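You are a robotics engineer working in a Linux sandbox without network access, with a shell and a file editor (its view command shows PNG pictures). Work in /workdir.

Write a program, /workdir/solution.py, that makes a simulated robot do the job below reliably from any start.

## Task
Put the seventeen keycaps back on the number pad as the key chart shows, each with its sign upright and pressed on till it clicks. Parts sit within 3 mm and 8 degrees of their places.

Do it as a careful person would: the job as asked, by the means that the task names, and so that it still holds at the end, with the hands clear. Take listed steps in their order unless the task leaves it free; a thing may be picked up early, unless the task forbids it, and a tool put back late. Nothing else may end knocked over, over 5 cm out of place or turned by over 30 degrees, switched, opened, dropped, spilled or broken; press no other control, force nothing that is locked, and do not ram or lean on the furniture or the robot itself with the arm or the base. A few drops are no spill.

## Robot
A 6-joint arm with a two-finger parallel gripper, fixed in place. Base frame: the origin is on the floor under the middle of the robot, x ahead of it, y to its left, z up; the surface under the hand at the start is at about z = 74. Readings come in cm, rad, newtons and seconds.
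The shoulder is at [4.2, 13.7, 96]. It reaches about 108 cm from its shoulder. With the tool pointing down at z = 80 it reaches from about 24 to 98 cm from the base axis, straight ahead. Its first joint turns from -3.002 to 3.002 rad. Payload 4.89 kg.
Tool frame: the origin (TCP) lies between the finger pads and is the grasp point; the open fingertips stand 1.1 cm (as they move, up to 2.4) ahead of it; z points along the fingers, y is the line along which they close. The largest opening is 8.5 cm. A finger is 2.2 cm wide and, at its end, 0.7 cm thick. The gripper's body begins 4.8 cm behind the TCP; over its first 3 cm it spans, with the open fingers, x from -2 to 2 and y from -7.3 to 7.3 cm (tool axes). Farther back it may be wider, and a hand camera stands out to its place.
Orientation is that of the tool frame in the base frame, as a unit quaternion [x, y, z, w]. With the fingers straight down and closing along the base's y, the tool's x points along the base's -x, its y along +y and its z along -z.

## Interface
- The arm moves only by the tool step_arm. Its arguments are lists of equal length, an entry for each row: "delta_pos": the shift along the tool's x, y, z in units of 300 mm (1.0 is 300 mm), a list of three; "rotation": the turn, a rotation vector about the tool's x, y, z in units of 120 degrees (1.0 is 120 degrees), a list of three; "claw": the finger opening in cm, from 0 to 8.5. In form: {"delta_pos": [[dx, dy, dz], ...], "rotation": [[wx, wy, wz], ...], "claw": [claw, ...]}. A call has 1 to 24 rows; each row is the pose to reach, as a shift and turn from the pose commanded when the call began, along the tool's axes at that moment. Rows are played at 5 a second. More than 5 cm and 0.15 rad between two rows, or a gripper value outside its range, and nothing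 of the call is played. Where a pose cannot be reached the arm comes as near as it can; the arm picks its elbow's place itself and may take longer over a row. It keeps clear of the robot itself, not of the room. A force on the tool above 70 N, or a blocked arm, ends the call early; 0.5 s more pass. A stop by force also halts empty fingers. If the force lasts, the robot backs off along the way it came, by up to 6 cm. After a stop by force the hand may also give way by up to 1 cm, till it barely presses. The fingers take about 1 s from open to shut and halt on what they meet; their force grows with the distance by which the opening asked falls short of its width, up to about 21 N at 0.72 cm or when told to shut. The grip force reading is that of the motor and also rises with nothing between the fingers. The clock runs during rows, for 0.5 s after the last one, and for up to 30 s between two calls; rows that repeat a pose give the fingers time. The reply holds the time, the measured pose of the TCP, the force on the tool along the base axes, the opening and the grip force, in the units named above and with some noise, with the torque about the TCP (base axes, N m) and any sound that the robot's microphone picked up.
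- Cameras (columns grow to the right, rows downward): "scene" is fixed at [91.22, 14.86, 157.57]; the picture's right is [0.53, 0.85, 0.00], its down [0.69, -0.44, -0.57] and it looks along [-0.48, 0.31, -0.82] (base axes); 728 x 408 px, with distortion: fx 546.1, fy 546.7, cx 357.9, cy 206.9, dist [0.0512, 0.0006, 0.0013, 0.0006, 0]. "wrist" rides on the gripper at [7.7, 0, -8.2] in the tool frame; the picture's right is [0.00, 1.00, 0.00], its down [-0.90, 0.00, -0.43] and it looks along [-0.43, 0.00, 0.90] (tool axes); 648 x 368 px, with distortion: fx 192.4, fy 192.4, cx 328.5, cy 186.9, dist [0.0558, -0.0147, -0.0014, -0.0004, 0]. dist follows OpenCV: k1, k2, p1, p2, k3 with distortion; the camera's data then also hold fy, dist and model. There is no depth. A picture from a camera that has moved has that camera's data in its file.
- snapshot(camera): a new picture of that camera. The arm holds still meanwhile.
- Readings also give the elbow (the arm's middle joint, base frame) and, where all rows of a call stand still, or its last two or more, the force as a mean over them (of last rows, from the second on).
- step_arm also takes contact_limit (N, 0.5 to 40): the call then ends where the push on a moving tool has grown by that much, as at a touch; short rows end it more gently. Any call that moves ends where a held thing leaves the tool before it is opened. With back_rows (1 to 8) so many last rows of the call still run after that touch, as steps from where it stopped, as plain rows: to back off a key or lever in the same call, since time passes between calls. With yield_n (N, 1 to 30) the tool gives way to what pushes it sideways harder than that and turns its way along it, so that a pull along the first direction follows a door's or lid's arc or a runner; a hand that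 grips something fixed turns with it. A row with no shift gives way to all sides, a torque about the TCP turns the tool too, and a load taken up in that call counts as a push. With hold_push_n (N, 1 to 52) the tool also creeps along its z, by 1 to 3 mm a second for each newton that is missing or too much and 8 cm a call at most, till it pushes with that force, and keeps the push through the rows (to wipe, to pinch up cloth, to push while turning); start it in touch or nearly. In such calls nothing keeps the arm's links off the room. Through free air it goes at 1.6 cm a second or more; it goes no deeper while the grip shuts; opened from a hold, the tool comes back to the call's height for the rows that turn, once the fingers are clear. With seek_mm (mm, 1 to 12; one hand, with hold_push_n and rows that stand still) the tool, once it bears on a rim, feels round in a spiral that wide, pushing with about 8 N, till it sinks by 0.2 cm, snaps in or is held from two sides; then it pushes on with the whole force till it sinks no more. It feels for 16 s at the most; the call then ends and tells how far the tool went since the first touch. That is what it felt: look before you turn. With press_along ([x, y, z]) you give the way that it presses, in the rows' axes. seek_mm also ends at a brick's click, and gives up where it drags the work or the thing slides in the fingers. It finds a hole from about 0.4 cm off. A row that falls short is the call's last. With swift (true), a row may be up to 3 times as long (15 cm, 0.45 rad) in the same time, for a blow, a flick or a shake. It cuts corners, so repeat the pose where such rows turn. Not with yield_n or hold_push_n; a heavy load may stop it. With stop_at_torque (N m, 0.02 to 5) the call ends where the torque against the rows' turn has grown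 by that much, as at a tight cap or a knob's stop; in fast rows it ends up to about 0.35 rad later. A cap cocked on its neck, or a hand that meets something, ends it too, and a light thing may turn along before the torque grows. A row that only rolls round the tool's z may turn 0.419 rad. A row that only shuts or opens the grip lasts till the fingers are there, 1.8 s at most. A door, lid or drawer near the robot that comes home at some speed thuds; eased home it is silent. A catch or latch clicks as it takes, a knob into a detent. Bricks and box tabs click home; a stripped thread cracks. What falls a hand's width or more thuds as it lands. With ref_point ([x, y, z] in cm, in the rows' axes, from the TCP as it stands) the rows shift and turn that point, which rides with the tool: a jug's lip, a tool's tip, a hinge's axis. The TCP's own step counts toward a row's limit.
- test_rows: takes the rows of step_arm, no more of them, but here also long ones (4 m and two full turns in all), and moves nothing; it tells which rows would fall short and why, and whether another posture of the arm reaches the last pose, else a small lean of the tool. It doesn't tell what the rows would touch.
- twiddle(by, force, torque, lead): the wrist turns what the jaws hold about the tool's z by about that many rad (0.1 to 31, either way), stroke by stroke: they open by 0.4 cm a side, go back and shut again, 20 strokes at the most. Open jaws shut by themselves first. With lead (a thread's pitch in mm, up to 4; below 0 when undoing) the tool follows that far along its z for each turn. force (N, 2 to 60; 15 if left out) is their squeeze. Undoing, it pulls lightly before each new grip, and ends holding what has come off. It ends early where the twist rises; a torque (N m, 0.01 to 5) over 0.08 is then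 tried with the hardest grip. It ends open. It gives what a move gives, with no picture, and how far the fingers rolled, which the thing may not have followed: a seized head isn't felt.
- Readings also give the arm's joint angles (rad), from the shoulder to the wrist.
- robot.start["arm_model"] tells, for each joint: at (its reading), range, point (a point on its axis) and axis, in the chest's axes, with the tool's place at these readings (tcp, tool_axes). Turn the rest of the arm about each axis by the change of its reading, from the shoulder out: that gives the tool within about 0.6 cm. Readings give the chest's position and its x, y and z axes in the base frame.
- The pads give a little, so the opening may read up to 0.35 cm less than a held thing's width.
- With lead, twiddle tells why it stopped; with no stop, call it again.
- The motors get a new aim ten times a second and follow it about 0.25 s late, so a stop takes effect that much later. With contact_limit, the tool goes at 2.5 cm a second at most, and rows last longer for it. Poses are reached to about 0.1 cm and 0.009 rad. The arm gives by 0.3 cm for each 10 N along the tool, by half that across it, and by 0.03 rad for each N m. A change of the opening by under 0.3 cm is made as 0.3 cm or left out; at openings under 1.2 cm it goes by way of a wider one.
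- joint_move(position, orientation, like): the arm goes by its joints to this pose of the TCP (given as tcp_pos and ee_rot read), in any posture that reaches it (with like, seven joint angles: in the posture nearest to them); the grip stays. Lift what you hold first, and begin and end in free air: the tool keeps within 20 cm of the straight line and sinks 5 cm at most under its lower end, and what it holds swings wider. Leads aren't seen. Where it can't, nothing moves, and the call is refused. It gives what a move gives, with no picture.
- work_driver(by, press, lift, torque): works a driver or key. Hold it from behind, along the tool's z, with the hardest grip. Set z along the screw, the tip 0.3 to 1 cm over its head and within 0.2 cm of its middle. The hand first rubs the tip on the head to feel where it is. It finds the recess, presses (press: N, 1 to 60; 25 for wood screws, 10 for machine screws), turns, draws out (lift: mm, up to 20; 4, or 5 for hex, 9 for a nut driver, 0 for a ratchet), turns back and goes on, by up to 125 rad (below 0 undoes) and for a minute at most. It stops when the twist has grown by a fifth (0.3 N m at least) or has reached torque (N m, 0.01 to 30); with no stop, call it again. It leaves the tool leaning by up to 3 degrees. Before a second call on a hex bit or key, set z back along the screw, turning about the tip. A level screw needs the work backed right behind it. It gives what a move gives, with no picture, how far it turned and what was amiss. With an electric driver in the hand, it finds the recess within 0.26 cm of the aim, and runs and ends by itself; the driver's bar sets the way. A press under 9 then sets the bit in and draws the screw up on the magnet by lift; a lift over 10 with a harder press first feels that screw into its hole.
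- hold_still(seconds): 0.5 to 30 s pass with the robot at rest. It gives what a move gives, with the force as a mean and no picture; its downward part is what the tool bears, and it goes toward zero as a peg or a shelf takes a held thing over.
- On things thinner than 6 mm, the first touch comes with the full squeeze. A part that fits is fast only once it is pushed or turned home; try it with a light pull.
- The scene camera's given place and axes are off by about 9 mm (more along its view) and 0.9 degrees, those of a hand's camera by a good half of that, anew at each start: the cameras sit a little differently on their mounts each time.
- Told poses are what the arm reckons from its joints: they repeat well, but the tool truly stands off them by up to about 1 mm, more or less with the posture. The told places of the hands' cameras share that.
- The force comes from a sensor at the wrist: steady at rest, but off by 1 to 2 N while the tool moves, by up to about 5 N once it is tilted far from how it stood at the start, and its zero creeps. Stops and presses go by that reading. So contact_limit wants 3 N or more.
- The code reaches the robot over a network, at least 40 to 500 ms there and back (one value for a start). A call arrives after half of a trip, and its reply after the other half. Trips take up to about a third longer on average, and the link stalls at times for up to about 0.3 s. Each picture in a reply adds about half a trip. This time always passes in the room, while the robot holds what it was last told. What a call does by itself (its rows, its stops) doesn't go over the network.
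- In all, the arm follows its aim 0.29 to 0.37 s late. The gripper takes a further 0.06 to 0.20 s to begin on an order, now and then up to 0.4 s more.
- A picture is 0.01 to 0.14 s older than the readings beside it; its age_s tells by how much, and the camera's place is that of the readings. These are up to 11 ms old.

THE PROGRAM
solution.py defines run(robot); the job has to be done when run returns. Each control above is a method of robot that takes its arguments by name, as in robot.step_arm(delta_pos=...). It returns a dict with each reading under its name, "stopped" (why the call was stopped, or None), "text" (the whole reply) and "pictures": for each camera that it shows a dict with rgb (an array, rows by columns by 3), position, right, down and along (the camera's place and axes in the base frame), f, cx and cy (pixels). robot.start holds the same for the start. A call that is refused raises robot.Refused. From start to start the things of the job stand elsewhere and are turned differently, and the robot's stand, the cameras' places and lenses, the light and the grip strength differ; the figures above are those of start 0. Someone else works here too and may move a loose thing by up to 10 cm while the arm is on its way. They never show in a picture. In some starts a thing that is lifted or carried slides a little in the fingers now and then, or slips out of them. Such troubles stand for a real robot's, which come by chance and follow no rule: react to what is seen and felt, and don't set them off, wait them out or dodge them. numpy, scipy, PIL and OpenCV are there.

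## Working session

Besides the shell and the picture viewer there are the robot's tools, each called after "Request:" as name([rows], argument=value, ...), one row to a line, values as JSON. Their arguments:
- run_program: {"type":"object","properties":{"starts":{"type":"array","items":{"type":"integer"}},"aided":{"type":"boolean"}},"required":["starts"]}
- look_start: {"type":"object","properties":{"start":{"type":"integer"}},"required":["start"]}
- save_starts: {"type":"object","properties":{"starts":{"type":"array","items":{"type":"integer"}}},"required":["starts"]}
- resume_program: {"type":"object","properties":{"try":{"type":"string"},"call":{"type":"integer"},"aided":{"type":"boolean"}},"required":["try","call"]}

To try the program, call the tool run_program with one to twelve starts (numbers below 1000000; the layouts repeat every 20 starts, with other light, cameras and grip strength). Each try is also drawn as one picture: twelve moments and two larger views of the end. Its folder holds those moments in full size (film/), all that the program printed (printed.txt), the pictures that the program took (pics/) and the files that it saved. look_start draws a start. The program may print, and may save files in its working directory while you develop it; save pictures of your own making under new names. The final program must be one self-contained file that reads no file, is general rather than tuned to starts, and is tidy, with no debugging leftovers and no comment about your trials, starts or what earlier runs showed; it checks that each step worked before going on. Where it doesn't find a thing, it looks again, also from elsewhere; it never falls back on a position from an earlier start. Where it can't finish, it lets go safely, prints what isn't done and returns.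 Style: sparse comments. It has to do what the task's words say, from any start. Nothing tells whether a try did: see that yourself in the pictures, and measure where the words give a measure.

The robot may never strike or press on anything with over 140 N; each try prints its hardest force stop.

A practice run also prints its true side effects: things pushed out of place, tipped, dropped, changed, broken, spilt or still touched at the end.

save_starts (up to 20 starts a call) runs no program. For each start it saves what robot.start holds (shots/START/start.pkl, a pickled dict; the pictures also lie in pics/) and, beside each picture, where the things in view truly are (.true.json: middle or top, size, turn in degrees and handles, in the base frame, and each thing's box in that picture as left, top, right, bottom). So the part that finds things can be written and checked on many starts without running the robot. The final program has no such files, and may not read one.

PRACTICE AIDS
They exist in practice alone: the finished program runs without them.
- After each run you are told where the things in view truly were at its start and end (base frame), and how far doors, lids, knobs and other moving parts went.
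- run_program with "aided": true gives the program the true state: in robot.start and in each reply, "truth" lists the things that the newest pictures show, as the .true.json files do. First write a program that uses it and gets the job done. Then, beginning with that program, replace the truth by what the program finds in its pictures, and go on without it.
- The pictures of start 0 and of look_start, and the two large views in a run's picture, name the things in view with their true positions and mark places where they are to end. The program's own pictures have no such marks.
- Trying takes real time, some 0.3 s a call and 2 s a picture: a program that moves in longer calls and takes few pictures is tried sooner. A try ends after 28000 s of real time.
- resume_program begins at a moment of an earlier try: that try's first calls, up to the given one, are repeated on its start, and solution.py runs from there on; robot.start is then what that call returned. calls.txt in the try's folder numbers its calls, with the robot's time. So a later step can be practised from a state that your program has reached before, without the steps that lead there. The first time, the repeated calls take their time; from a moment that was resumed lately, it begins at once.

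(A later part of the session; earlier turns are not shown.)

```bash
cd /workdir && cat src/f_caps.py src/g_room.py src/h_grasp.py
```

```text
SIGNS = [np.pad(sign[::-1], 14) / np.float32(255) for sign in np.hsplit(
    cv2.imdecode(np.frombuffer(base64.b64decode(SIGN_STRIP), np.uint8), cv2.IMREAD_GRAYSCALE), len(KEYS))]
CAP_HEIGHT = 1.15
TAPER = 0.1
HALF = np.array([(1.85, 0.9) if key == "0" else (0.9, 1.85) if key in ("+", "Enter") else (0.9, 0.9) for key in KEYS])

# The undersides of a square and of a wide cap are read like two more keys, with the socket as their sign.
UNDERSIDES = [len(KEYS), len(KEYS) + 1]
SIGNS += [np.float32(np.clip((9 - abs(np.mgrid[:56, :56] - 27.5).max(0)) / 4.5, 0, 1))] * 2
FACE = np.vstack([HALF - TAPER, (0.9, 0.9), (1.85, 0.9)])
BARRED = [key in ("/", "*", "-", "8", "+", "4", "5", "6", "2", "Enter") for key in KEYS] + [False] * 2


class Cap:
    """A keycap: p is the middle of its top, and R's columns point right, up its sign and out of it."""

    def __init__(self, key, p, R, score=0.0):
        self.key, self.p, self.R, self.score = key, p, R, score
        self.sights = 0

    @property
    def tilt(self):
        return math.acos(np.clip(self.R[2, 2], -1, 1))

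    @property
    def yaw(self):
        x = turn(-tilt_of(self.R[:, 2])) @ self.R[:, 0]
        return math.atan2(x[1], x[0])

    @property
    def middle(self):
        return self.p - CAP_HEIGHT / 2 * self.R[:, 2]

    def outline(self):
        grid = box(np.linspace(-1, 1, 5), np.linspace(-1, 1, 5), (-1,))
        return self.p + np.vstack([grid * [*HALF[self.key], CAP_HEIGHT], grid * [*FACE[self.key], 0]]) @ self.R.T

    def block(self):
        return Block(self.middle, self.R, [*(HALF[self.key] - TAPER / 2), CAP_HEIGHT / 2])

    def turned_over(self, key):
        """The cap whose underside this is, taken to be the given key."""
        R = self.R @ np.diag([1.0, -1.0, -1.0]) @ spin(math.pi / 2 * (HALF[key][1] > 1))
        return Cap(key, self.p + CAP_HEIGHT * R[:, 2], R, self.score)


def ink_at(sign, u, v):
    shape = u.shape
    u, v = (np.float32(w * 20 + 27.5).reshape(1, -1) for w in (u, v))
    return cv2.remap(sign, u, v, cv2.INTER_LINEAR).reshape(shape + sign.shape[2:])


def planes_about(normal, tilts):
    """Orientations of a face that stands off this normal by the given angles."""
    base = turn(tilt_of(unit(normal)))
    return [base @ turn(tilt * heading(a)) for tilt in tilts
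            for a in np.linspace(0, 2 * math.pi, 1 if tilt == 0 else 8 if tilt < 0.7 else 12, endpoint=False)]


class SignBank:
    """Every sign at every turn, for a rough match against a flat patch of a picture."""

    TURNS = np.arange(36) * math.pi / 18

    def __init__(self):
        v, u = np.mgrid[-7:8, -7:8] / 10
        self.disc = np.hypot(u, v) < 0.73
        u, v = u[self.disc], v[self.disc]
        self.weight = np.float32(np.clip((0.85 - np.hypot(u, v)) / 0.3, 0, 1))
        self.trend = np.float32(np.linalg.qr(np.c_[u * 0 + 1, u, v, (u * u + v * v) ** 2] * self.weight[:, None])[0])
        self.bank = np.array([self.normalise(np.array([
            -ink_at(blur(sign, 1.3), u * math.cos(a) + v * math.sin(a), v * math.cos(a) - u * math.sin(a))
            for a in self.TURNS]), 0.0) for sign in SIGNS])

    def normalise(self, patches, noise):
        patches = patches * self.weight
        patches -= patches @ self.trend @ self.trend.T
        return patches / np.sqrt((patches ** 2).sum(1, keepdims=True) + np.float32(noise))

    def guesses(self, view, p, reach, planes, keys):
        """The best rough poses near p, two for each sign, the best first."""
        level = level_grid((0, 0), round(reach, 1) + 0.7, 0.1, 0.0)
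        planes = [R for R in planes if R[:, 2] @ unit(view.p - p) > 0.35]
        bank, tops, places, caps = self.bank[list(keys)].reshape(-1, self.disc.sum()), [], [], []
        for R in planes:
            grid = p + level @ R.T
            patch = np.log(view.sample(view.grey, grid) + 30)
            windows = np.lib.stride_tricks.sliding_window_view(patch, (15, 15))[..., self.disc]
            middles = grid[7:-7, 7:-7].reshape(-1, 3)
            scores = bank @ self.normalise(windows.reshape(len(middles), -1), 0.03).T * view.sees(middles)
            tops.append(scores.max(1).reshape(len(keys), -1))
            places.append(middles[scores.argmax(1)].reshape(len(keys), -1, 3))
        for i, key in enumerate(keys if planes else []):
            scores = np.array([top[i] for top in tops])
            for _ in range(2):
                plane, a = np.unravel_index(scores.argmax(), scores.shape)
                ray = places[plane][i, a] - view.p
                caps.append(Cap(key, view.p + ray * (p[2] - view.p[2]) / ray[2], planes[plane] @ spin(self.TURNS[a]), scores[plane, a]))
                scores[:, abs(wrap(self.TURNS - self.TURNS[a])) < 0.8] = -1
        return sorted(caps, key=lambda cap: -cap.score)


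BANK = SignBank()


class Patch:
    """The pixels of one cap's top in one view, and how well a pose explains them."""

    def __init__(self, view, cap, softness):
        self.view, self.half, self.usable = view, FACE[cap.key], False
        x, y = self.half + 0.1
        outline = view.project(cap.p + box((-x, x), (-y, y), (0,)) @ cap.R.T)
        low = np.clip(outline.min(0), 1, view.grey.shape[::-1]).astype(int)
        high = np.clip(outline.max(0) + 1, 1, np.array(view.grey.shape[::-1]) - 1).astype(int)
        pixels = np.mgrid[low[0]:max(low[0], high[0]), low[1]:max(low[1], high[1])].reshape(2, -1).T
        if not 30 < len(pixels) < 9000 or cap.R[:, 2] @ (view.p - cap.p) < 0.25 * np.linalg.norm(view.p - cap.p):
            return
        self.rays = view.rays(pixels)
        u, v, _ = self.hits(cap)
        keep = (abs(u) < x) & (abs(v) < y) & (view.clear[pixels[:, 1], pixels[:, 0]] > 0)
        self.rays, self.values = self.rays[keep], view.grey[pixels[keep, 1], pixels[keep, 0]]
        scale = (view.project(cap.p + 0.5 * cap.R.T[:2]) - view.project(cap.p - 0.5 * cap.R.T[:2])).T
        self.area = abs(np.linalg.det(scale))
        self.usable = ((abs(u) < 0.6) & (abs(v) < 0.6) & keep).sum() > max(30, 1.15 * self.area)
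        if not self.usable:
            return
        spread = softness ** 2 * np.linalg.inv(scale.T @ scale)
        self.edge_width = np.tile(np.sqrt(np.diag(spread) + 0.02 ** 2), 2) / 0.85
        offsets = np.stack(np.mgrid[-9:10, -9:10][::-1], -1) / 20
        kernel = np.exp(-0.5 * (offsets @ np.linalg.inv(spread + 1e-4 * np.eye(2)) * offsets).sum(-1))
        ink = cv2.filter2D(SIGNS[cap.key], -1, np.float32(kernel / kernel.sum()))
        self.ink = np.dstack([ink, *np.gradient(ink, 0.05)[::-1]])

    def hits(self, cap):
        eye, rays = (self.view.p - cap.p) @ cap.R, self.rays @ cap.R
        slope = rays[:, :2] / np.minimum(rays[:, 2:], -1e-3)
        return *(eye[:2] - eye[2] * slope).T, slope

    def terms(self, u, v):
        """What the shades of a top are made of: a step at each edge, a smooth trend and the sign."""
        ink = ink_at(self.ink, u, v)
        beyond = np.tanh((np.c_[u, v, -u, -v] - np.tile(self.half, 2)) / self.edge_width)
        return np.c_[u * 0 + 1, beyond + 1, u, v, u * u, u * v, v * v, ink[:, 0]], beyond, ink[:, 1:]

    @staticmethod
    def regress(basis, values):
        normal = basis.T @ basis + 1e-3 * np.diag(([1e-6] + [1] * 9 + [0.01])[:basis.shape[1]])
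        shades = np.linalg.solve(normal, basis.T @ values)
        return shades, values - basis @ shades

    def linearise(self, cap):
        """The residuals and their change with the pose."""
        u, v, slope = self.hits(cap)
        basis, beyond, ink_slope = self.terms(u, v)
        weight = np.prod(0.65 - 0.35 * beyond, 1)[:, None]
        shades, residual = self.regress(basis * weight, self.values * weight[:, 0])
        steep = (1 - beyond ** 2) / self.edge_width * shades[1:5]
        du, dv = ((shades[-1] * ink_slope + steep[:, :2] - steep[:, 2:]) * weight).T
        depth = du * slope[:, 0] + dv * slope[:, 1]
        change = self.regress(basis * weight, np.c_[-du, -dv, depth, depth * v, -depth * u, du * v - dv * u])[1]
        noise = math.sqrt(residual @ residual / len(residual) + 0.3) * 2
        return residual / noise, change / noise

    def likeness(self, cap):
        """The share of the top's pattern that the sign explains, less what speaks against it."""
        u, v, _ = self.hits(cap)
        weight = np.clip((0.75 - np.maximum(abs(u), abs(v))) / 0.12, 0, 1)
        basis, values = self.terms(u, v)[0] * weight[:, None], self.values * weight
        (shades, residual), plain = self.regress(basis, values), self.regress(basis[:, :-1], values)[1]
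        share = 1 - residual @ residual / (plain @ plain + 1e-6)
        return share * np.clip(-shades[-1] / (0.25 * abs(shades[0]) + 1), 0, 1) - self.oddness(cap)

    def oddness(self, cap):
        """How far the colours and the size are from those of this key."""
        def colours(u, v):
            return np.log(self.view.sample(self.view.rgb, cap.p + box(u, v, (0,))[None] @ cap.R.T)[0] + 8)

        def ramp(value, low, high):
            return float(np.clip((value - low) / (high - low), 0, 1))

        top = np.median(colours((-0.55, -0.45, 0.45, 0.55), (-0.25, -0.15, 0.35, 0.5)), 0)
        green, blue = top[1:] - top[0]
        not_orange = ramp(green, -0.36, -0.24) + ramp(blue, -0.6, -0.4)
        not_pale = ramp(green, -0.25, -0.35) + ramp(green, 0.1, 0.22) + ramp(blue, -0.45, -0.7) + ramp(blue, 0.2, 0.35)
        odd = {KEYS.index("Enter"): not_orange, UNDERSIDES[1]: min(not_orange, not_pale)}.get(cap.key, not_pale)
        bar = colours((-0.2, -0.1, 0, 0.1, 0.2), (-0.52, -0.47, -0.42)).mean(0) - top
        odd += 0.08 * (ramp(bar[2] - bar[0], 0.06, 0.0) if BARRED[cap.key] else ramp(bar[2] - bar[0], 0.03, 0.09))
        across = (-0.4, 0, 0.4)
        for half, ends in zip(self.half, ([colours((x,), across) for x in (-1.3, 1.3)], [colours(across, (y,)) for y in (-1.3, 1.3)])):
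            step = max(np.abs(np.median(end, 0) - top).max() for end in ends)
            odd += 0.3 * ramp(step, 0.15, 0.4) if half > 1 else 0.1 * ramp(step, 0.12, 0.06) * (cap.p[2] < TABLE_Z + 3)
        return odd


def fit_cap(start, views, z_slack=0.4, tilt_slack=0.3):
    """Refines a cap's pose on the views; the slacks tell how far its height and tilt may be off."""
    cap = Cap(start.key, start.p.copy(), start.R.copy())
    for softness in (1.35, 0.7):
        patches = [patch for patch in (Patch(view, cap, softness) for view in views) if patch.usable]
        if not patches:
            return Cap(start.key, start.p, start.R)
        for _ in range(5):
            residuals, changes = zip(*(patch.linearise(cap) for patch in patches))
            prior = np.zeros((3, 6))
            prior[0, :3] = cap.R[2] / z_slack
            prior[1, 3] = prior[2, 4] = 1 / tilt_slack
            wanted = np.r_[(start.p[2] - cap.p[2]) / z_slack, tilt_of(start.R[:, 2] @ cap.R)[:2] / tilt_slack]
            J = np.vstack(changes + (prior,))
            step = np.linalg.solve(J.T @ J + np.diag([4.0, 4, 4, 2, 2, 2]), J.T @ np.concatenate(residuals + (wanted,)))
            step /= max(1.0, np.abs(step).max() / 0.15)
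            cap.p, cap.R = cap.p + cap.R @ step[:3], cap.R @ turn(step[3:])
            if np.abs(step).max() < 0.01:
                break
    cap.score = float(np.average([patch.likeness(cap) for patch in patches], weights=[patch.area for patch in patches]))
    cap.sights = len(patches)
    return cap


def read_cap(p, views, reach, planes, keys=range(len(KEYS)), z_slack=0.4):
    """The readings of a cap near p, one for each likely key, the best first."""
    seeing = sorted((view for view in views if view.sees(p)), key=lambda view: -planes[0][:, 2] @ unit(view.p - p))[:2]
    guesses = [BANK.guesses(view, p, reach, planes, keys) for view in seeing]
    if not guesses:
        return []
    starts = [guess for guess in guesses[0][:8] if guess.score > 0.45]
    for guess in starts if len(seeing) == 2 else []:
        for other in [other for other in guesses[1] if other.key == guess.key and other.score > 0.45]:
            rays = np.c_[guess.p - seeing[0].p, seeing[1].p - other.p]
            lengths, miss = np.linalg.lstsq(rays, seeing[1].p - seeing[0].p, rcond=None)[:2]
            if len(miss) and miss[0] < 0.06 and abs(lengths - 1).max() < 0.25 and other.R[:, 1] @ guess.R[:, 1] > 0:
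                guess.p = seeing[0].p + lengths[0] * rays[:, 0]
                break
    if len(planes) > 9:
        starts += [mirrored(guess, seeing[0]) for guess in starts[:4]]
    fits = [fit_cap(start, views, z_slack) for start in starts]
    best = max(fits, key=lambda cap: cap.score * min(cap.sights, 2), default=None)
    if best and best.score > 0.5:
        likely = dict.fromkeys([best.key] + [guess.key for guess in guesses[0][:10]])
        fits += [fit_cap(Cap(key, best.p, best.R), views, z_slack) for key in likely]
    by_key = {cap.key: cap for cap in sorted(fits, key=lambda cap: cap.score) if cap.sights >= len(seeing)}
    return sorted(by_key.values(), key=lambda cap: -cap.score)


def mirrored(cap, view):
    """The other pose in which a small flat face looks the same from one side."""
    ray = unit(view.p - cap.p)
    x, y = (axis - 2 * (axis @ ray) * ray for axis in cap.R.T[:2])
    return Cap(cap.key, cap.p, np.c_[x, y, np.cross(x, y)], cap.score)


def ground_under(view, z, step):
    """A grid on a level under the camera, and where the picture shows it well."""
    height = view.p[2] - z
    grid = level_grid(view.p + 0.8 * height * view.R[:, 2], min(1.35 * height, 32), step, z)
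    return grid, np.uint8(view.sees(grid) & (np.linalg.norm(grid - view.p, axis=-1) < 1.75 * height))


def lumps(view, z):
    """Places on a level where a picture shows corners at a keycap's scale."""
    grid, seen = ground_under(view, z, 0.125)
    shade = blur(np.log(view.sample(view.grey, grid) + 25), 0.6)
    dx, dy = (slope * cv2.erode(seen, np.ones((5, 5))) for slope in np.gradient(shade))
    xx, xy, yy = blur(dx * dx, 5), blur(dx * dy, 5), blur(dy * dy, 5)
    corner = np.sqrt(np.maximum(xx + yy - np.hypot(xx - yy, 2 * xy), 0) / 2) * cv2.erode(seen, np.ones((9, 9)))
    return [grid[at] for at in peaks(np.float32(corner), 12, 0.012)]


def blobs(view, z):
    """Patches of a keycap's size and colour that stand out on nearly all sides, with their strength."""
    grid, seen = ground_under(view, z, 0.25)
    colour = np.log(blur(view.sample(view.rgb, grid), 1.2) + 12)
    steps = [np.rint(10 * heading(a)[:2]).astype(int) for a in np.arange(12) * math.pi / 6]
    around = np.array([np.roll(colour, step, (0, 1)) for step in steps])
    contrast = np.sort(abs(around - colour).max(-1), 0)[2]
    green, blue = colour[..., 1] - colour[..., 0], colour[..., 2] - colour[..., 0]
    pale, orange = (abs(green + 0.07) < 0.2) & (abs(blue + 0.13) < 0.35), (green < -0.33) & (blue < green - 0.3)
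    light = colour[..., 0] > np.median(around[..., 0], 0) - 0.3
    strength = blur(np.float32(np.minimum(contrast, 0.5) * (pale | orange) * light * cv2.erode(seen, np.ones((7, 7)))), 2)
    return [(strength[at], grid[at]) for at in peaks(strength, 8, 0.04)]


# Heights above the board on which the pad stands.
BOARD_THICKNESS = 0.5
PAD_TOP = 2.1
STEM_SEEN = 2.6
STEM_TOP = 2.75
CLICKED_TOP = 3.23
RESTING_TOP = 3.36
RELEASE_TOP = 3.68
FREE_AIR = 3.9
LOOK_HEIGHT = 5.3


class Pad:
    """The number pad: p is on the board under the middle of the keys, and R's y points to its far side."""

    def __init__(self, p, yaw):
        self.p, self.yaw, self.R = p, yaw, spin(yaw)

    def spot(self, key, height):
        return self.p + self.R @ SPOTS[key] + height * UP

    def cap(self, key, height=CLICKED_TOP):
        return Cap(key, self.spot(key, height), self.R)

    def covers(self, points, margin):
        return (abs((points - self.p) @ self.R - [0, 0.6, 0])[..., :2] < np.array([4.3, 6.0]) + margin).all(-1)

    def blocks(self, seated):
        body = Block(self.p + self.R @ [0, 0.6, 0], self.R, [4.3, 6.0, PAD_TOP])
        return [body] + [self.cap(key).block() if key in seated else Block(self.spot(key, 0), self.R, [0.25, 0.25, STEM_TOP])
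                         for key in range(len(KEYS))]

    def sighted(self, view, seated):
        """The pad as a view shows it near this place, the keys that agree with it and those that don't."""
        stems = np.vstack([stems_in(view, self.p[2] + STEM_SEEN)[0], np.full(3, 1e3)])
        points, in_view = {}, []
        for key in range(len(KEYS)):
            if key in seated:
                cap = fit_cap(self.cap(key), [view], 0.01, 0.02)
                visible, point, found = cap.sights, cap.p, cap.score > 0.55
            else:
                spot = self.spot(key, STEM_SEEN)
                sight_line = spot + np.outer((0.02, 0.04, 0.07), view.p - spot)
                visible = (view.sees(spot + box((-0.3, 0.3), (-0.3, 0.3), (0,))).all()
                           and all(self.cap(other).block().gap(sight_line) > 0.05 for other in seated))
                point = stems[np.linalg.norm(stems - spot, axis=1).argmin()]
                found = flat_distance(point, spot) < 0.7
            in_view += [key] * bool(visible)
            if visible and found:
                points[key] = at_height(point, self.p[2])
        if len(points) < 3:
            return self, [], in_view
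        keys, points, weights = list(points), np.array(list(points.values())), np.ones(len(points))
        for _ in range(4):
            p, yaw = fit_plane_motion(SPOTS[keys], points, weights)
            errors = np.linalg.norm(SPOTS[keys] @ spin(yaw).T + p - points, axis=1)
            weights = 1 / (1 + (errors / 0.08) ** 2)
        agreeing = [key for key, error in zip(keys, errors) if error < 0.25]
        return Pad(p, yaw), agreeing, [key for key in in_view if key not in agreeing]

    def sought(self, view, seated):
        """The pad wherever a view shows it best, or None."""
        match = match_stems(stems_in(view, self.p[2] + STEM_SEEN)[0], [key for key in range(len(KEYS)) if key not in seated])
        places = [self] + ([Pad(at_height(match[0], self.p[2]), match[1])] if match else [])
        if seated:
            for guess in BANK.guesses(view, self.p + CLICKED_TOP * UP, 13, [np.eye(3)], list(seated))[:8]:
                cap = fit_cap(guess, [view], 0.01, 0.02)
                places.append(Pad(at_height(cap.p - spin(cap.yaw) @ SPOTS[cap.key], self.p[2]), cap.yaw))
        best = max((place.sighted(view, seated) for place in places), key=lambda result: len(result[1]))[0]
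        pad, agreeing, others = best.sighted(view, seated)
        return pad if len(agreeing) >= max(6, len(others)) else None

    def is_at(self, other):
        return flat_distance(self.p, other.p) < 0.22 and abs(wrap(self.yaw - other.yaw)) < 0.035


def find_chart(views, pad):
    """The leaning plane behind the pad on which two views agree, as a block; None if there is none."""
    u, v = np.meshgrid(np.arange(-36, 36.1, 0.4), np.arange(1, 25, 0.4))
    details = [cv2.Sobel(blur(np.log(view.grey + 20), 1.2), -1, 1, 0) for view in views]

    def frame(x):
        return pad.p + x[0] * pad.R[:, 1], spin(pad.yaw + x[1]) @ turn([math.pi / 2 - x[2], 0, 0])

    def agreement(x):
        foot, R = frame(x)
        grid = foot + np.dstack([u, v, 0 * u]) @ R.T
        seen = views[0].sees(grid) & views[1].sees(grid)
        a, b = (view.sample(detail, grid) * seen for view, detail in zip(views, details))
        return a * b, (a * a + b * b) / 2

    def score(x):
        shared, total = agreement(x)
        return shared.sum() / (total.sum() + 1e-6)

    best = max(((ahead, yaw, 0.5) for ahead in np.arange(8, 30) for yaw in np.arange(-0.4, 0.41, 0.08)), key=score)
    best = minimize(lambda x: -score(x), best, method="Nelder-Mead", options={
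        "initial_simplex": np.array(best) + np.vstack([np.zeros(3), np.diag([0.5, 0.04, 0.04])]), "maxfev": 120}).x
    shared, total = (np.convolve(part.sum(0), np.ones(5), "same") for part in agreement(best))
    marked = u[0, (shared > 0.75 * total) & (total > 0.04 * total.max())]
    if score(best) < 0.4 or len(marked) < 20:
        return None
    foot, R = frame(best)
    return Block(foot + R @ [(marked[0] + marked[-1]) / 2, 13, -4], R, [(marked[-1] - marked[0]) / 2 + 2, 15, 4])


def free_spots(view, pad):
    """Places on the board with nothing near them, the nearest to the pad first."""
    grid = level_grid(pad.p, 24, 0.25, pad.p[2])
    rgb = np.log(blur(view.sample(view.rgb, grid), 1) + 8)
    bare = (rgb[..., 1] - rgb[..., 0] > 0.2) & (rgb[..., 2] - rgb[..., 1] < 0.1) & view.sees(grid)
    room = cv2.distanceTransform(np.uint8(bare), cv2.DIST_L2, 5) * 0.25
    score = np.minimum(room, 4.0) - 0.03 * np.linalg.norm(grid - pad.p + 3 * pad.R[:, 1], axis=-1)
    return [grid[at] for at in peaks(np.float32(score), 8, 0.0) if room[at] > 2.5 and not pad.covers(grid[at], 2.5)]


CAMERA = np.array([7.7, 0.0, -8.2])
GRIP_DEPTH = 0.4
TOUCH = 4.0
ON_ITS_SIDE = math.pi / 2 + math.atan2(TAPER, CAP_HEIGHT)


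class Grasp:
    """A way to hold a cap by two of its walls.

    side picks the walls, lean tips the hand about the line of the fingers, bite is how far
    the fingers reach over the cap, and shift moves them along their width.
    """

    def __init__(self, key, side, lean=0.0, bite=GRIP_DEPTH, shift=0.0):
        self.key, self.lean, self.bite, self.shift = key, lean, bite, shift
        self.length, self.width = 2 * HALF[key][::-1 if side % 2 else 1]
        self.opening = self.width + 1.0
        self.fits_pad = lean == 0 and bite == GRIP_DEPTH and shift == 0
        self.turn = hand(side * math.pi / 2, lean)
        extent = (self.length - TAPER) / 2 * abs(math.sin(lean)) + CAP_HEIGHT / 2 * abs(math.cos(lean))
        self.offset = self.turn @ [shift, 0, bite - extent - tip_reach(self.width - 0.2)] - CAP_HEIGHT / 2 * UP

    def tool(self, cap):
        """The tool's pose that holds a cap so."""
        return cap.p + cap.R @ self.offset, cap.R @ self.turn

    def held(self, p, R):
        """The cap in a tool at this pose."""
        cap_R = R @ self.turn.T
        return Cap(self.key, p - cap_R @ self.offset, cap_R)

    def outline(self, p, R):
        return np.vstack([gripper_points(p, R, self.width), self.held(p, R).outline()])

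    def landing(self):
        """The hand's lean that sets the cap down best, and how many turns the cap then is from upright."""
        side = 1 + 0.7 * (self.length > 2)
        for pitch, turns in ((0, 0), (ON_ITS_SIDE, side), (-ON_ITS_SIDE, side), (math.pi, 2)):
            needed = wrap(self.lean - pitch)
            lean = float(np.clip(needed, -0.85, 0.55))
            R = hand(0, lean)
            drop = self.held(0 * UP, R).outline()[:, 2].min() - self.outline(0 * UP, R)[:, 2].min()
            if abs(needed - lean) < 0.27 and drop < 0.3:
                return lean, turns + abs(needed - lean) + drop
        return None, np.inf


def grasps_for(key):
    leans = (0, 0.25, 0.45, 0.65, 0.85, 1.1, 1.35, 1.6, 1.85, 2.1, 2.35, 2.6, 2.85, math.pi)
    yield from (Grasp(key, side) for side in range(4))
    for lean, sign, bite, shift, side in itertools.product(leans, (1, -1), (0.75, 0.5, 0.15), (0, 0.4, -0.4), range(4)):
        if sign > 0 or 0 < lean < math.pi:
            yield Grasp(key, side, sign * lean, bite, shift)
```

```bash
cd /workdir && cat src/i_job.py dev/z_debug.py
```

```text
class Stuck(Exception):
    """The job cannot go on."""


class Job:
    def __init__(self, robot):
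        self.robot, self.arm = robot, Arm(robot)
        self.mount = self.pad = self.chart = self.holding = None
        self.seated, self.leads, self.tries = set(), {}, [0] * len(KEYS)
        self.failed_grasps, self.unread, self.duds = [], [], []

    @property
    def missing(self):
        return [key for key in range(len(KEYS)) if key not in self.seated]

    @property
    def unfound(self):
        return [key for key in self.missing if key not in self.leads]

    @property
    def far(self):
        """The heading of the pad's far side."""
        return self.pad.yaw + math.pi / 2

    # Looking and moving

    def look(self):
        arm = self.arm
        view = View(self.robot.snapshot(camera="wrist")["pictures"]["wrist"], arm.p, self.mount)
        view.hide_gripper(arm.p, arm.R, arm.width)
        if self.holding:
            view.hide(self.holding.held(arm.p, arm.R).outline())
        return view

    def chart_gap(self, p, R):
        return self.chart.gap(gripper_points(p, R, 3.0)) if self.chart else 9.0

    def allows(self, p, R):
        return self.chart_gap(p, R) > 1.0 and self.arm.solve(p, R) is not None

    def raised(self, p, R, height=FREE_AIR, along=UP, least=0.0):
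        """A position moved along a line till the hand and what it holds are this high over the board."""
        points = self.holding.outline(p, R) if self.holding else gripper_points(p, R, 3.0)
        return p + along * max(least, (self.pad.p[2] + height - points[:, 2].min()) / along[2])

    def travel(self, p, R, claw=None):
        """Goes from one pose in free air to another, round the chart where it is in the way."""
        arm = self.arm
        least = min(0.8, self.chart_gap(arm.p, arm.R) - 0.2, self.chart_gap(p, R) - 0.2)
        for detour in (0, 2, 4, 7, 11):
            away = detour * (UP - heading(self.far))
            stops = [(arm.p, arm.R)] + [(arm.p + away, arm.R), (p + away, R)] * bool(detour) + [(p, R)]
            if all(self.chart_gap(*pose) > least for leg in zip(stops, stops[1:]) for pose in arm.path(*leg)):
                break
        return all(arm.move(*stop, claw=claw) for stop in stops[1:]) and np.linalg.norm(arm.p - p) < 0.5

    def look_from(self, target, offset, yaw=None):
        """A view of a place from about this offset, with the hand as near this yaw as can be; else None."""
        yaw = tilt_and_yaw(self.arm.R)[1] if yaw is None else yaw
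        inward = unit(at_height(self.pad.p - 10 * heading(self.far) - target, 0))
        options = itertools.product((0, 4, 8, 13), (0, 0.3, 0.6), np.arange(-5, 7) * math.pi / 6)
        for shift, lean, change in sorted(options, key=lambda o: 0.8 * o[0] + 4 * o[1] + abs(o[2])):
            R = hand(yaw + change, lean)
            p = self.raised(target + offset + shift * inward - R @ CAMERA, R, LOOK_HEIGHT)
            x, y, z = (target - p) @ R - CAMERA
            if -0.42 * z < x < 0.1 * z and abs(y) < 1.15 * z and self.allows(p, R) and self.travel(p, R):
                return self.look()
        return None

    def withdraw(self, height=FREE_AIR):
        """Backs out along the fingers into free air."""
        arm = self.arm
        p = self.raised(arm.p, arm.R, height, -arm.R[:, 2], 0.5)
        for _ in range(3):
            arm.move(p, pace=1.5)
            if arm.p[2] > p[2] - 0.2:
                return

    # Getting to know the place

    def find_pad(self):
        arm = self.arm
        views = [View(picture) for picture in self.robot.start["pictures"].values()]
        high = max(arm.p[2], TABLE_Z + 30)
        home = at_height(arm.p, high)
        for glance in range(7):
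            guesses, tried = sorted((guess for view in views for guess in pad_guesses(view)), key=lambda guess: -guess[0]), []
            while guesses and len(tried) < 3:
                place = guesses.pop(0)[1]
                R = hand(arm.bearing(place) + 0.4 * glance)
                p = at_height(place - 4 * R[:, 0], TABLE_Z + 15)
                if any(flat_distance(place, other) < 3 for other in tried) or arm.solve(p, R) is None:
                    continue
                tried.append(place)
                arm.move(at_height(arm.p, high), claw=0.0)
                arm.move(at_height(p, high), R)
                arm.move(p, R, contact_limit=TOUCH)
                view = self.look()
                match = match_stems(stems_in(view, TABLE_Z + BOARD_THICKNESS + STEM_SEEN)[0], range(len(KEYS)), 0.15)
                if match:
                    self.pad = Pad(match[0] - STEM_SEEN * UP, match[1])
                    return
                guesses = pad_guesses(view)[:1] + guesses
            arm.move(at_height(arm.p, high))
            arm.move(home, hand(arm.bearing(home) + (-1) ** glance * 0.8 * ((glance + 1) // 2), 0.3))
            views = [self.look(), View(self.robot.snapshot(camera="scene")["pictures"]["scene"])]
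        raise Stuck("the number pad was not found")

    def calibrate_camera(self):
        """Finds the camera's mount from the stems, and the board's height by touch."""
        sightings = []
        for change, ahead, aside, height in ((0, 3, -7, 8.5), (0, 3, 7, 8.5), (0, -2, 0, 7.5),
                                             (-1.4, 3, 0, 7.5), (1.4, 3, 0, 7.5), (2.8, 2, 0, 7.5)):
            yaw = self.far + change
            p = self.pad.p + ahead * heading(yaw) + aside * self.pad.R[:, 0] + height * UP
            R = next((hand(yaw + extra) for extra in (0, 0.4) if self.allows(p, hand(yaw + extra))), None)
            if R is None or not self.travel(p, R, 8.5):
                continue
            view = self.look()
            points, pixels = stems_in(view, self.pad.p[2] + STEM_SEEN)
            match = match_stems(points, range(len(KEYS)), 0.15)
            if match:
                sightings.append((view, match[2], pixels[match[3]]))
        for touched in (False, True) if len(sightings) >= 5 else ():
            self.mount, middle, yaw, error = calibrate(sightings, self.pad.p + STEM_SEEN * UP, self.pad.yaw)
            if error > 0.35:
                break
            self.pad = Pad(middle - STEM_SEEN * UP, yaw)
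            if touched:
                return True
            self.pad = Pad(at_height(middle, self.touch_board()), yaw)
        self.mount = None
        return False

    def spots_on_board(self):
        self.arm.claw = self.arm.claw if self.holding else 0.0
        view = self.look_from(self.pad.p - 3 * heading(self.far), 21 * UP, self.far)
        return free_spots(view, self.pad) if view else []

    def touch_board(self):
        arm, R = self.arm, hand(self.far)
        for spot in self.spots_on_board()[:3]:
            p = spot + tip_reach(0) * UP
            if self.allows(p, R) and self.travel(self.raised(p, R), R):
                arm.move(p + 1.6 * UP, R, contact_limit=TOUCH)
                felt = not arm.move(p - 1.5 * UP, R, pace=0.2, contact_limit=TOUCH)
                arm.move(arm.p - 0.2 * UP)
                z = arm.p[2] - tip_reach(0)
                self.withdraw()
                if felt and abs(z - spot[2]) < 1.0:
                    return z
        return self.pad.p[2]

    def locate_chart(self):
        pad, views = self.pad, []
        for lean in (0.95, 0.6):
            R = hand(self.far, lean)
            places = [pad.p + pad.R @ [aside, 0, 24 * lean] for aside in (4, -4)]
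            if all(self.allows(p, R) for p in places):
                self.travel(pad.p + 14 * UP, hand(self.far), 0.0)
                views = [self.look() for p in places if self.travel(p, R)]
                break
        assumed = Block(pad.p + pad.R @ [0, 16.5, 0], pad.R @ turn([1.05, 0, 0]), [24, 28, 0.5])
        self.chart = len(views) == 2 and find_chart(views, pad) or assumed

    def follow_pad(self):
        """Looks for the pad round its last place."""
        for change, distance in ((0, 19), (1.5, 19), (-1.5, 19), (3, 24)):
            view = self.look_from(self.pad.p + STEM_SEEN * UP, distance * UP, self.far + change)
            pad = view and self.pad.sought(view, self.seated)
            view = pad and self.look_from(pad.p + STEM_SEEN * UP, 13 * UP)
            pad = view and pad.sought(view, self.seated)
            if pad:
                self.pad = self.pad if pad.is_at(self.pad) else pad
                return
        raise Stuck("the number pad was lost from sight")

    def pad_stays(self, view):
        pad, agreeing, others = self.pad.sighted(view, self.seated)
        if len(others) > 0.2 * len(agreeing) + 1:
            pad = self.pad.sought(view, self.seated)
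        return pad is not None and (pad.is_at(self.pad) or len(agreeing) < 5 and not others)

    # Finding the caps

    def note(self, readings):
        """Keeps the likeliest reading of a loose cap as the lead to its key."""
        for cap in readings:
            rivals = [lead for lead in self.leads.values() if lead.key == cap.key or flat_distance(lead.p, cap.p) < 1.5]
            if cap.score < max(0.65, readings[0].score - 0.05):
                return
            if cap.key not in self.seated and all(cap.score > lead.score for lead in rivals):
                for lead in rivals:
                    del self.leads[lead.key]
                self.leads[cap.key] = cap
                return

    def scan(self, view):
        """Notes the upright caps in a view, and whatever else might be a cap."""
        z, read = self.pad.p[2] + CAP_HEIGHT - 0.15, []

        def on_chart(p):
            return self.chart.gap(p + np.outer(np.linspace(0, 0.8, 20), view.p - p)) < 0.3

        for p in lumps(view, z):
            if self.pad.covers(p, 0.5) or on_chart(p) or any(flat_distance(p, cap.p) < 2.2 for cap in read):
                continue
            readings = read_cap(p, [view], 1.9, planes_about(UP, (0, 0.4)), z_slack=0.05)
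            read += [cap for cap in readings[:1] if cap.score > 0.88]
            for cap in readings:
                cap.score -= 0.004 * flat_distance(cap.p, view.p)
            self.note(readings)
        self.unread += [blob for blob in blobs(view, z + 0.2) if not self.pad.covers(blob[1], 0) and not on_chart(blob[1])
                        and not self.pad.covers(view.p + (blob[1] - view.p) * 0.88, 0)]

    def scan_pad(self):
        """Notes where something lies on the pad that is not a seated cap."""
        view = self.look_from(self.pad.p + STEM_SEEN * UP, 14 * UP)
        if view and not self.pad_stays(view):
            self.follow_pad()
            view = self.look()
        if view:
            covered = [self.pad.spot(key, CLICKED_TOP + (key in self.seated)) for key in self.pad.sighted(view, self.seated)[2]]
            for p in covered:
                self.unread.append((0.5, np.mean([other for other in covered if flat_distance(p, other) < 2.9], 0)))
            for strength, p in blobs(view, self.pad.p[2] + CLICKED_TOP):
                if self.pad.covers(p, 0) and all(self.pad.cap(key).block().gap(p[None]) > 0.3 for key in self.seated):
                    self.unread.append((strength, p))

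    def read_unread(self, near, count):
        """Has a closer look at the likeliest things that showed no sign from above."""
        things, self.unread, visited = self.unread, [], []
        for _, p in sorted(things, key=lambda thing: 0.006 * flat_distance(thing[1], near) - thing[0]):
            known = visited + self.duds + [lead.middle for lead in self.leads.values()]
            if self.unfound and len(visited) < count and all(flat_distance(p, other) > 1.9 for other in known):
                visited.append(p)
                cap = self.circle(p)
                if cap:
                    self.leads[cap.key] = cap
                elif not self.pad.covers(p, 1):
                    self.duds.append(p)

    def search_near(self, place):
        """Looks round the place where a cap was lost."""
        self.arm.claw, self.unread = 0.0, []
        for change in (0, 2.6):
            view = self.look_from(at_height(place, self.pad.p[2] + 1), 18 * UP, tilt_and_yaw(self.arm.R)[1] + change)
            if view and self.unfound:
                self.scan(view)
            if not self.unfound:
                return
        if self.pad.covers(place, 6):
            self.scan_pad()
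        self.read_unread(place, 2)

    def survey(self, sweep):
        """Looks over the table round the pad, farther out and from other sides in later sweeps."""
        self.arm.claw, self.unread = 0.0, []
        if sweep:
            self.scan_pad()
        columns, rows = ((-24, 0, 24), (-20, -7, 6)) if sweep % 2 == 0 else ((-38, -13, 13, 38), (-30, -14, 0, 13))
        for i, y in enumerate(rows):
            for x in columns[::-1 if i % 2 else 1]:
                view = self.look_from(self.pad.p + self.pad.R @ [x, y, 1], 19 * UP, self.far + 1.3 * (sweep // 2))
                if view:
                    self.scan(view)
                if sweep and not self.unfound:
                    return
        if sweep:
            self.read_unread(self.pad.p, 4)

    def accepted(self, readings, views, margin, key=None):
        """The loose cap that readings from several sides leave no doubt about, or None."""
        loose = [cap for cap in readings if cap.key not in self.seated]
        if not loose or loose[0].sights < 2 or loose[0].score < max(0.64, readings[0].score - 0.04):
            return None
        if len(loose) > 1 and loose[0].score < loose[1].score + margin:
            return None
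        cap = fit_cap(loose[0], views)
        if cap.key in UNDERSIDES:
            alike = [other for other in [key] + self.unfound if other is not None and (HALF[other].max() > 1) == (FACE[cap.key][0] > 1)]
            cap = cap.turned_over(alike[0]) if alike else None
        if cap is None or not -1.0 < cap.outline()[:, 2].min() - self.pad.p[2] < 3.9:
            return None
        levels = self.pad.p[2] + CAP_HEIGHT + np.array([0, -BOARD_THICKNESS, CLICKED_TOP])
        level = levels[abs(levels - cap.p[2]).argmin()]
        if cap.tilt > 0.18 or abs(level - cap.p[2]) > 0.2:
            return cap
        flat = fit_cap(Cap(cap.key, at_height(cap.p, level), spin(cap.yaw)), views, 0.04, 0.001)
        return Cap(cap.key, flat.p, spin(flat.yaw), cap.score)

    def circle(self, place, start=None, key=None):
        """Goes round a thing till its sign or its socket has been read from two sides."""
        start = self.far + math.pi if start is None else start
        self.arm.claw, views = 0.0, []
        for step in range(9):
            view = self.look_from(place, 14 * UP + 12 * heading(start + 0.72 * (step - 0.5)))
            views += [view] * bool(view)
            if view and len(views) > 1:
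                facing = sum(unit(view.p - place) for view in views[-2:])
                readings = read_cap(place, views[-2:], 2.4, planes_about(facing, (0, 0.5, 0.9)), self.missing + UNDERSIDES, 1.0)
                cap = self.accepted(readings, views[-2:], 0.0, key)
< truncated lines 305-338 >
...overs(cap.p, 9) else []
        floor = self.pad.p[2] - BOARD_THICKNESS * (cap.outline()[:, 2].min() < self.pad.p[2] - 0.25)
        best, best_cost = None, np.inf
        for grasp in grasps_for(cap.key):
            p, R = grasp.tool(cap)
            direct = grasp.fits_pad and cap.tilt < 1e-3
            cost = 0.3 * (grasp.width > 2) + 1.5 * (1 + R[2, 2]) + 0.5 * abs(grasp.shift)
            cost += 0 if direct else 3 + 4 * (0.75 - grasp.bite) + 0.3 * abs(grasp.lean)
            cost += 4 * sum(flat_distance(place, cap.p) < 0.6 and np.trace(other.T @ R) > 2.85 for place, other in self.failed_grasps)
            if R[2, 2] > -0.5 or cost >= best_cost:
                continue
            points, above = gripper_points(p, R, grasp.opening), self.hover(cap, grasp)
            room = min([block.gap(points) for block in blocks] + [points[:, 2].min() - floor])
            chart_room = min(self.chart.gap(points), self.chart_gap(*above))
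            cost += 25 * max(0.1 - room, 0) + max(0.5 - room, 0) + 0.5 * max(3 - chart_room, 0) + 3 * grasp.landing()[1]
            if cost >= best_cost or chart_room < 0.4 or room < -0.4:
                continue
            here = self.arm.solve(p, R)
            if here is None or self.arm.solve(*above) is None:
                continue
            cost += 0.03 * abs(here[5] - self.arm.q[5])
            if direct:
                there = self.arm.solve(*grasp.tool(self.pad.cap(cap.key)))
                cost += 3 if there is None else 0.1 * abs(there[5] - here[5])
            if cost < best_cost:
                best, best_cost = grasp, cost
        return best

    def holds(self):
        return self.holding is not None and -0.5 < self.arm.width - self.holding.width < 0.35

    def pick(self, cap, grasp):
        arm, (p, R) = self.arm, grasp.tool(cap)
        if self.travel(*self.hover(cap, grasp), grasp.opening) and arm.move(p, R, pace=0.5, contact_limit=TOUCH):
            arm.settle(p, R)
            arm.grip(0.0)
            self.holding = grasp
            if self.holds():
                return True
            self.holding = None
            arm.grip(grasp.opening)
        self.failed_grasps.append((cap.p, R))
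        self.withdraw()
        return False

    def carry_height(self, p, R, least):
        """The lowest height of the tool at which the held cap passes over everything."""
        points = self.holding.outline(p, R)
        ground = np.where(self.pad.covers(points, 0.9), self.pad.p[2] + CLICKED_TOP, self.pad.p[2] + least)
        for lead in self.leads.values():
            near = np.linalg.norm((points - lead.middle)[:, :2], axis=1) < np.linalg.norm(HALF[lead.key]) + 0.9
            ground[near] = np.maximum(ground[near], lead.outline()[:, 2].max())
        return p[2] + (ground + 0.45 - points[:, 2]).max()

    def carry(self, p, R):
        """Takes the held cap to above a pose, and keeps it low so that a slip does no harm."""
        arm = self.arm
        gap = min(0.8, self.chart_gap(arm.p, arm.R) - 0.2)
        for least in (0.0, FREE_AIR):
            for detour in (0, 3, 6, 10):
                stops = [(arm.p, arm.R), (arm.p - detour * heading(self.far), arm.R), (p, R)]
                poses = [pose for leg in zip(stops, stops[1:]) for pose in arm.path(*leg, 0.8)]
                rows = np.arange(len(poses))
                heights = (np.array([self.carry_height(*pose, least) for pose in poses]) - abs(rows[:, None] - rows)).max(1)
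                poses = [(at_height(pose[0], z), pose[1]) for pose, z in zip(poses, heights)]
                if all(self.chart_gap(*pose) > gap for pose in poses):
                    break
            lifted = arm.move(at_height(arm.p, heights[0]), pace=0.5, contact_limit=15)
            if lifted and self.holds() and arm.follow(poses, contact_limit=6 if self.holding.fits_pad else 10):
                return self.holds()
            if not self.holds():
                break
        return False

    def let_go(self):
        self.arm.grip(self.arm.width + 0.75)
        self.holding = None
        self.withdraw()

    def set_down(self, spots):
        """Lays the held cap on a free part of the board, as near upright as the grasp allows."""
        arm, grasp = self.arm, self.holding
        spots = sorted(spots, key=lambda spot: flat_distance(spot, arm.p) + 1.3 * flat_distance(spot, self.pad.p))
        for spot, change in itertools.product(spots, (0, 0.8, -0.8, 1.6, -1.6, 2.4, -2.4, 3.1)):
            R = hand(tilt_and_yaw(arm.R)[1] + change, grasp.landing()[0])
            p = spot - at_height(grasp.held(0 * UP, R).middle, grasp.outline(0 * UP, R)[:, 2].min())
            if self.holds() and self.allows(p, R) and self.carry(p, R):
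                arm.move(p - 0.2 * UP, R, pace=0.15, contact_limit=TOUCH)
                if self.holds():
                    self.leads[grasp.key] = grasp.held(arm.p, arm.R)
                    self.let_go()
                    return

    def place(self):
        """Lowers the held cap's socket over its stem and lets it drop on; False if that fails."""
        arm, grasp = self.arm, self.holding
        for _ in range(3):
            p, R = grasp.tool(self.pad.cap(grasp.key, RELEASE_TOP))
            if not self.allows(p, R) or not self.carry(p, R):
                return False
            if self.pad_stays(self.look()):
                break
            self.follow_pad()
        for offset in (0, 0.17, -0.17, 0.32, -0.32):
            aim = p + offset * R[:, 0]
            arm.move(aim + 1.05 * UP, R, contact_limit=TOUCH)
            arm.settle(aim + 1.05 * UP, R)
            arm.move(aim, R, pace=0.15, contact_limit=TOUCH)
            if not self.holds():
                break
            if arm.p[2] < p[2] + 0.42:
                self.let_go()
                return True
        return False

    def rests_on_stem(self, cap):
        meant = self.pad.cap(cap.key, RESTING_TOP)
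        return (cap.score > 0.55 and flat_distance(cap.p, meant.p) < 0.22 and abs(cap.p[2] - meant.p[2]) < 0.3
                and cap.tilt < 0.2 and abs(wrap(cap.yaw - meant.yaw)) < 0.11)

    def press(self, key):
        """Presses a resting cap with the shut fingers till it clicks."""
        arm, p = self.arm, self.pad.spot(key, RESTING_TOP + tip_reach(0))
        hands = [hand(self.pad.yaw + side * math.pi / 2) for side in range(4) if HALF[key][side % 2] == HALF[key].max()]
        R = max(hands, key=lambda R: R[:, 0] @ arm.R[:, 0] + 3 * self.allows(p, R))
        if not self.travel(self.raised(p, R), R, 0.0):
            return False
        arm.settle(self.raised(p, R), R)
        arm.heard = ""
        arm.move(p - 0.3 * UP, R, pace=0.15, contact_limit=TOUCH)
        for deeper in (0.5, 0.25, 0.25):
            if not arm.clicked and arm.p[2] < p[2] + 0.3:
                arm.move(at_height(p, arm.p[2] - deeper), R, pace=0.2)
        home = arm.clicked or arm.p[2] < p[2] - 0.7 * (RESTING_TOP - CLICKED_TOP)
        self.withdraw()
        return home

    def put_on(self, key):
        """One try at a key: each step is checked, and a cap that has gone astray is looked for."""
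        lead = self.leads.pop(key)
        self.tries[key] += 1
        cap = self.examine(lead)
        if cap is None:
            return self.search_near(lead.p)
        key, self.leads[cap.key] = cap.key, cap
        if not self.rests_on_stem(cap):
            grasp = self.choose_grasp(cap)
            direct = grasp and grasp.fits_pad and cap.tilt < 1e-3
            spots = self.spots_on_board() if grasp and not direct else []
            if grasp is None or not self.pick(cap, grasp):
                return
            del self.leads[key]
            if not (direct and self.place()):
                if self.holds():
                    self.set_down(spots or self.spots_on_board())
                if self.holds():
                    raise Stuck("there is no free place to set a keycap down")
                if self.holding:
                    place, self.holding = self.holding.held(self.arm.p, self.arm.R).p, None
                    self.withdraw(LOOK_HEIGHT)
                    self.search_near(place)
                return
            self.leads[key] = self.pad.cap(key, RESTING_TOP)
            if not self.rests_on_stem(fit_cap(self.leads[key], [self.look()], 0.01, 0.15)):
                return
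        if self.press(key):
            self.seated.add(key)
            del self.leads[key]

    def review(self):
        """Looks over the pad; a key that is not seen in its place counts as missing again."""
        doubtful, self.arm.claw = set(self.seated), 0.0
        for change in (0, 1.6, -1.6):
            view = doubtful and self.look_from(self.pad.p + CLICKED_TOP * UP, 13 * UP, self.far + change)
            if view and not self.pad_stays(view):
                self.follow_pad()
            elif view:
                doubtful = {key for key in doubtful if not self.rests_on_stem(fit_cap(self.pad.cap(key), [view], 0.01, 0.05))}
        self.seated -= doubtful

    def work(self):
        for _ in range(3):
            self.find_pad()
            if self.calibrate_camera():
                break
        else:
            raise Stuck("the hand's camera could not be calibrated on the pad")
        self.locate_chart()
        for sweep in range(5):
            self.survey(sweep)
            while due := [lead for lead in self.leads.values() if self.tries[lead.key] < 7 + 2 * sweep]:
                self.put_on(min(due, key=lambda lead: (self.tries[lead.key] // 5, flat_distance(lead.p, self.pad.p))).key)
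            self.review()
            if not self.missing:
                return

    def finish(self):
        arm = self.arm
        if self.holds():
            arm.move(at_height(arm.p, self.pad.p[2]), pace=0.5, contact_limit=TOUCH)
            self.let_go()
        arm.move(at_height(arm.p, max(arm.p[2], TABLE_Z + 18)))
        arm.grip(8.5)


def run(robot):
    job = Job(robot)
    try:
        job.work()
    except (Stuck, robot.Refused) as trouble:
        print("Stopped:", trouble)
    job.finish()
    if job.missing:
        print("Not on the pad:", ", ".join(KEYS[key] for key in job.missing))
    else:
        print("All seventeen keycaps are on the pad and pressed home.")


import pickle, time, traceback
np.set_printoptions(precision=2, suppress=True, linewidth=200)
_names = 'lock slash star minus seven eight nine plus four five six one two three enter zero dot'.split()
LOG = dict(views=[], text=[])
_stack = []
def _say(*a):
    LOG['text'].append('  ' * len(_stack) + ' '.join(str(x) for x in a))
def _show(x):
    if isinstance(x, Cap): return '<%s %s tilt %.0f yaw %.1f s %.2f/%d>' % ((KEYS+['under','underw'])[x.key], x.p, np.degrees(x.tilt), np.degrees(x.yaw), x.score, x.sights)
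    if isinstance(x, Grasp): return '<G %s w %.1f lean %.2f bite %.2f shift %.1f land %s>' % (KEYS[x.key], x.width, x.lean, x.bite, x.shift, _show(x.landing()))
    if isinstance(x, Pad): return '<Pad %s %.2f>' % (x.p, np.degrees(x.yaw))
    if isinstance(x, Block): return '<Block %s %s %s>' % (x.p, x.R[:, 2], x.half)
    if isinstance(x, View): return 'v%d' % getattr(x, 'index', -1)
    if isinstance(x, (list, tuple)): return '[' + ' '.join(_show(y) for y in x[:3]) + ']'
    if isinstance(x, (Job, set)): return ''
    if isinstance(x, float): return '%.3f' % x
    return str(x).replace('\n', '')
def _trace(owner, name, enter=True, only=None):
    f = owner[name] if isinstance(owner, dict) else getattr(owner, name)
    def g(*a, **k):
        loud = only is None or (_stack and _stack[-1] in only)
        if loud and enter: _say(name, *[_show(x) for x in a])
        _stack.append(name)
        try: r = f(*a, **k)
        finally: _stack.pop()
        if loud and (r is not None or not enter): _say(name + '->', _show(r), *([] if enter else ['<-'] + [_show(x) for x in a[:2]]))
        return r
    if isinstance(owner, dict): owner[name] = g
    else: setattr(owner, name, g)
for _n in 'find_pad calibrate_camera touch_board locate_chart follow_pad survey examine pick set_down place press put_on search_near circle review scan_pad read_unread'.split():
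    if hasattr(Job, _n): _trace(Job, _n)
for _n in EXTRA_TRACE: _trace(Job, _n)
_trace(Job, 'choose_grasp', False); _trace(Job, 'pad_stays', False); _trace(Job, 'carry', False); _trace(globals(), 'find_chart', False)
_trace(globals(), 'fit_cap', False, ('place', 'put_on')); _trace(globals(), 'read_cap', False, ('examine', 'circle'))
_look = Job.look
def _logged_look(self):
    if LOG.get('t', 0) > 2600: raise Stuck('dev time limit')
    v = _look(self); v.index = len(LOG['views'])
    LOG['views'].append(dict(tag=list(_stack), p=self.arm.p, R=self.arm.R, width=self.arm.width, truth=LOG.get('truth'), seated=set(self.seated), mount=self.mount,
                             pad=self.pad and (self.pad.p, self.pad.yaw), call=LOG.get('calls', 0)))
    if LOG.get('truth') and _stack and _stack[-1] in ('place', 'put_on', 'examine', 'circle', 'search_near'):
        near = min(LOG['truth'], key=lambda t: not t['name'].startswith(_names[LOG.get('key', 0)]))
        _say('v%d truth' % v.index, near['name'], near['centre'], near.get('yaw'), near.get('tilt'), near.get('foot_top_z'))
    else: _say('v%d' % v.index, 'call', LOG.get('calls', 0))
    return v
Job.look = _logged_look
_pick = Job.pick
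_put_on = Job.put_on
def _limited(self, key):
    LOG['key'] = key; LOG['puts'] = LOG.get('puts', 0) + 1
    if LOG['puts'] > 45: raise Stuck('dev limit')
    return _put_on(self, key)
Job.put_on = _limited
class _Robot:
    def __init__(self, robot): self.r = robot; self.start = robot.start; self.Refused = robot.Refused
    def __getattr__(self, name):
        def call(**k):
            r = getattr(self.r, name)(**k); LOG['calls'] = LOG.get('calls', 0) + 1
            if name == 'snapshot': LOG['truth'] = r.get('truth')
            else:
                heard = [l for l in r['text'].splitlines() if l.startswith('heard')]
                if r['stopped'] or heard or (_stack and _stack[-1] in ('press', 'touch_board', 'place', 'pick')):
                    _say('c%d t%.0f' % (LOG['calls'], r['t']), np.array(r['tcp_pos']), 'F', r['contact_force'], 'w', r['grip_width'], (r['stopped'] or '')[:60], *heard)
                LOG['t'] = r['t']
            return r
        return call
_run = run
def run(robot):
    t0 = time.time()
    try: _run(_Robot(robot))
    except Exception: print(traceback.format_exc()[-900:]); _say(traceback.format_exc())
    T = LOG['text']
    print('dev: t %.0f real %.0f calls %d pics %d' % (LOG.get('t', 0), time.time() - t0, LOG['calls'], len(LOG['views'])),
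          {n: sum((l.strip() + ' ').startswith(n + ' ') for l in T) for n in ('put_on', 'pick', 'set_down', 'search_near', 'circle', 'follow_pad', 'survey')}, 'slips', sum('left the tool' in l for l in T))
    open('trace.txt', 'w').write('\n'.join(T)); pickle.dump(LOG['views'], open('views.pkl', 'wb'))
```

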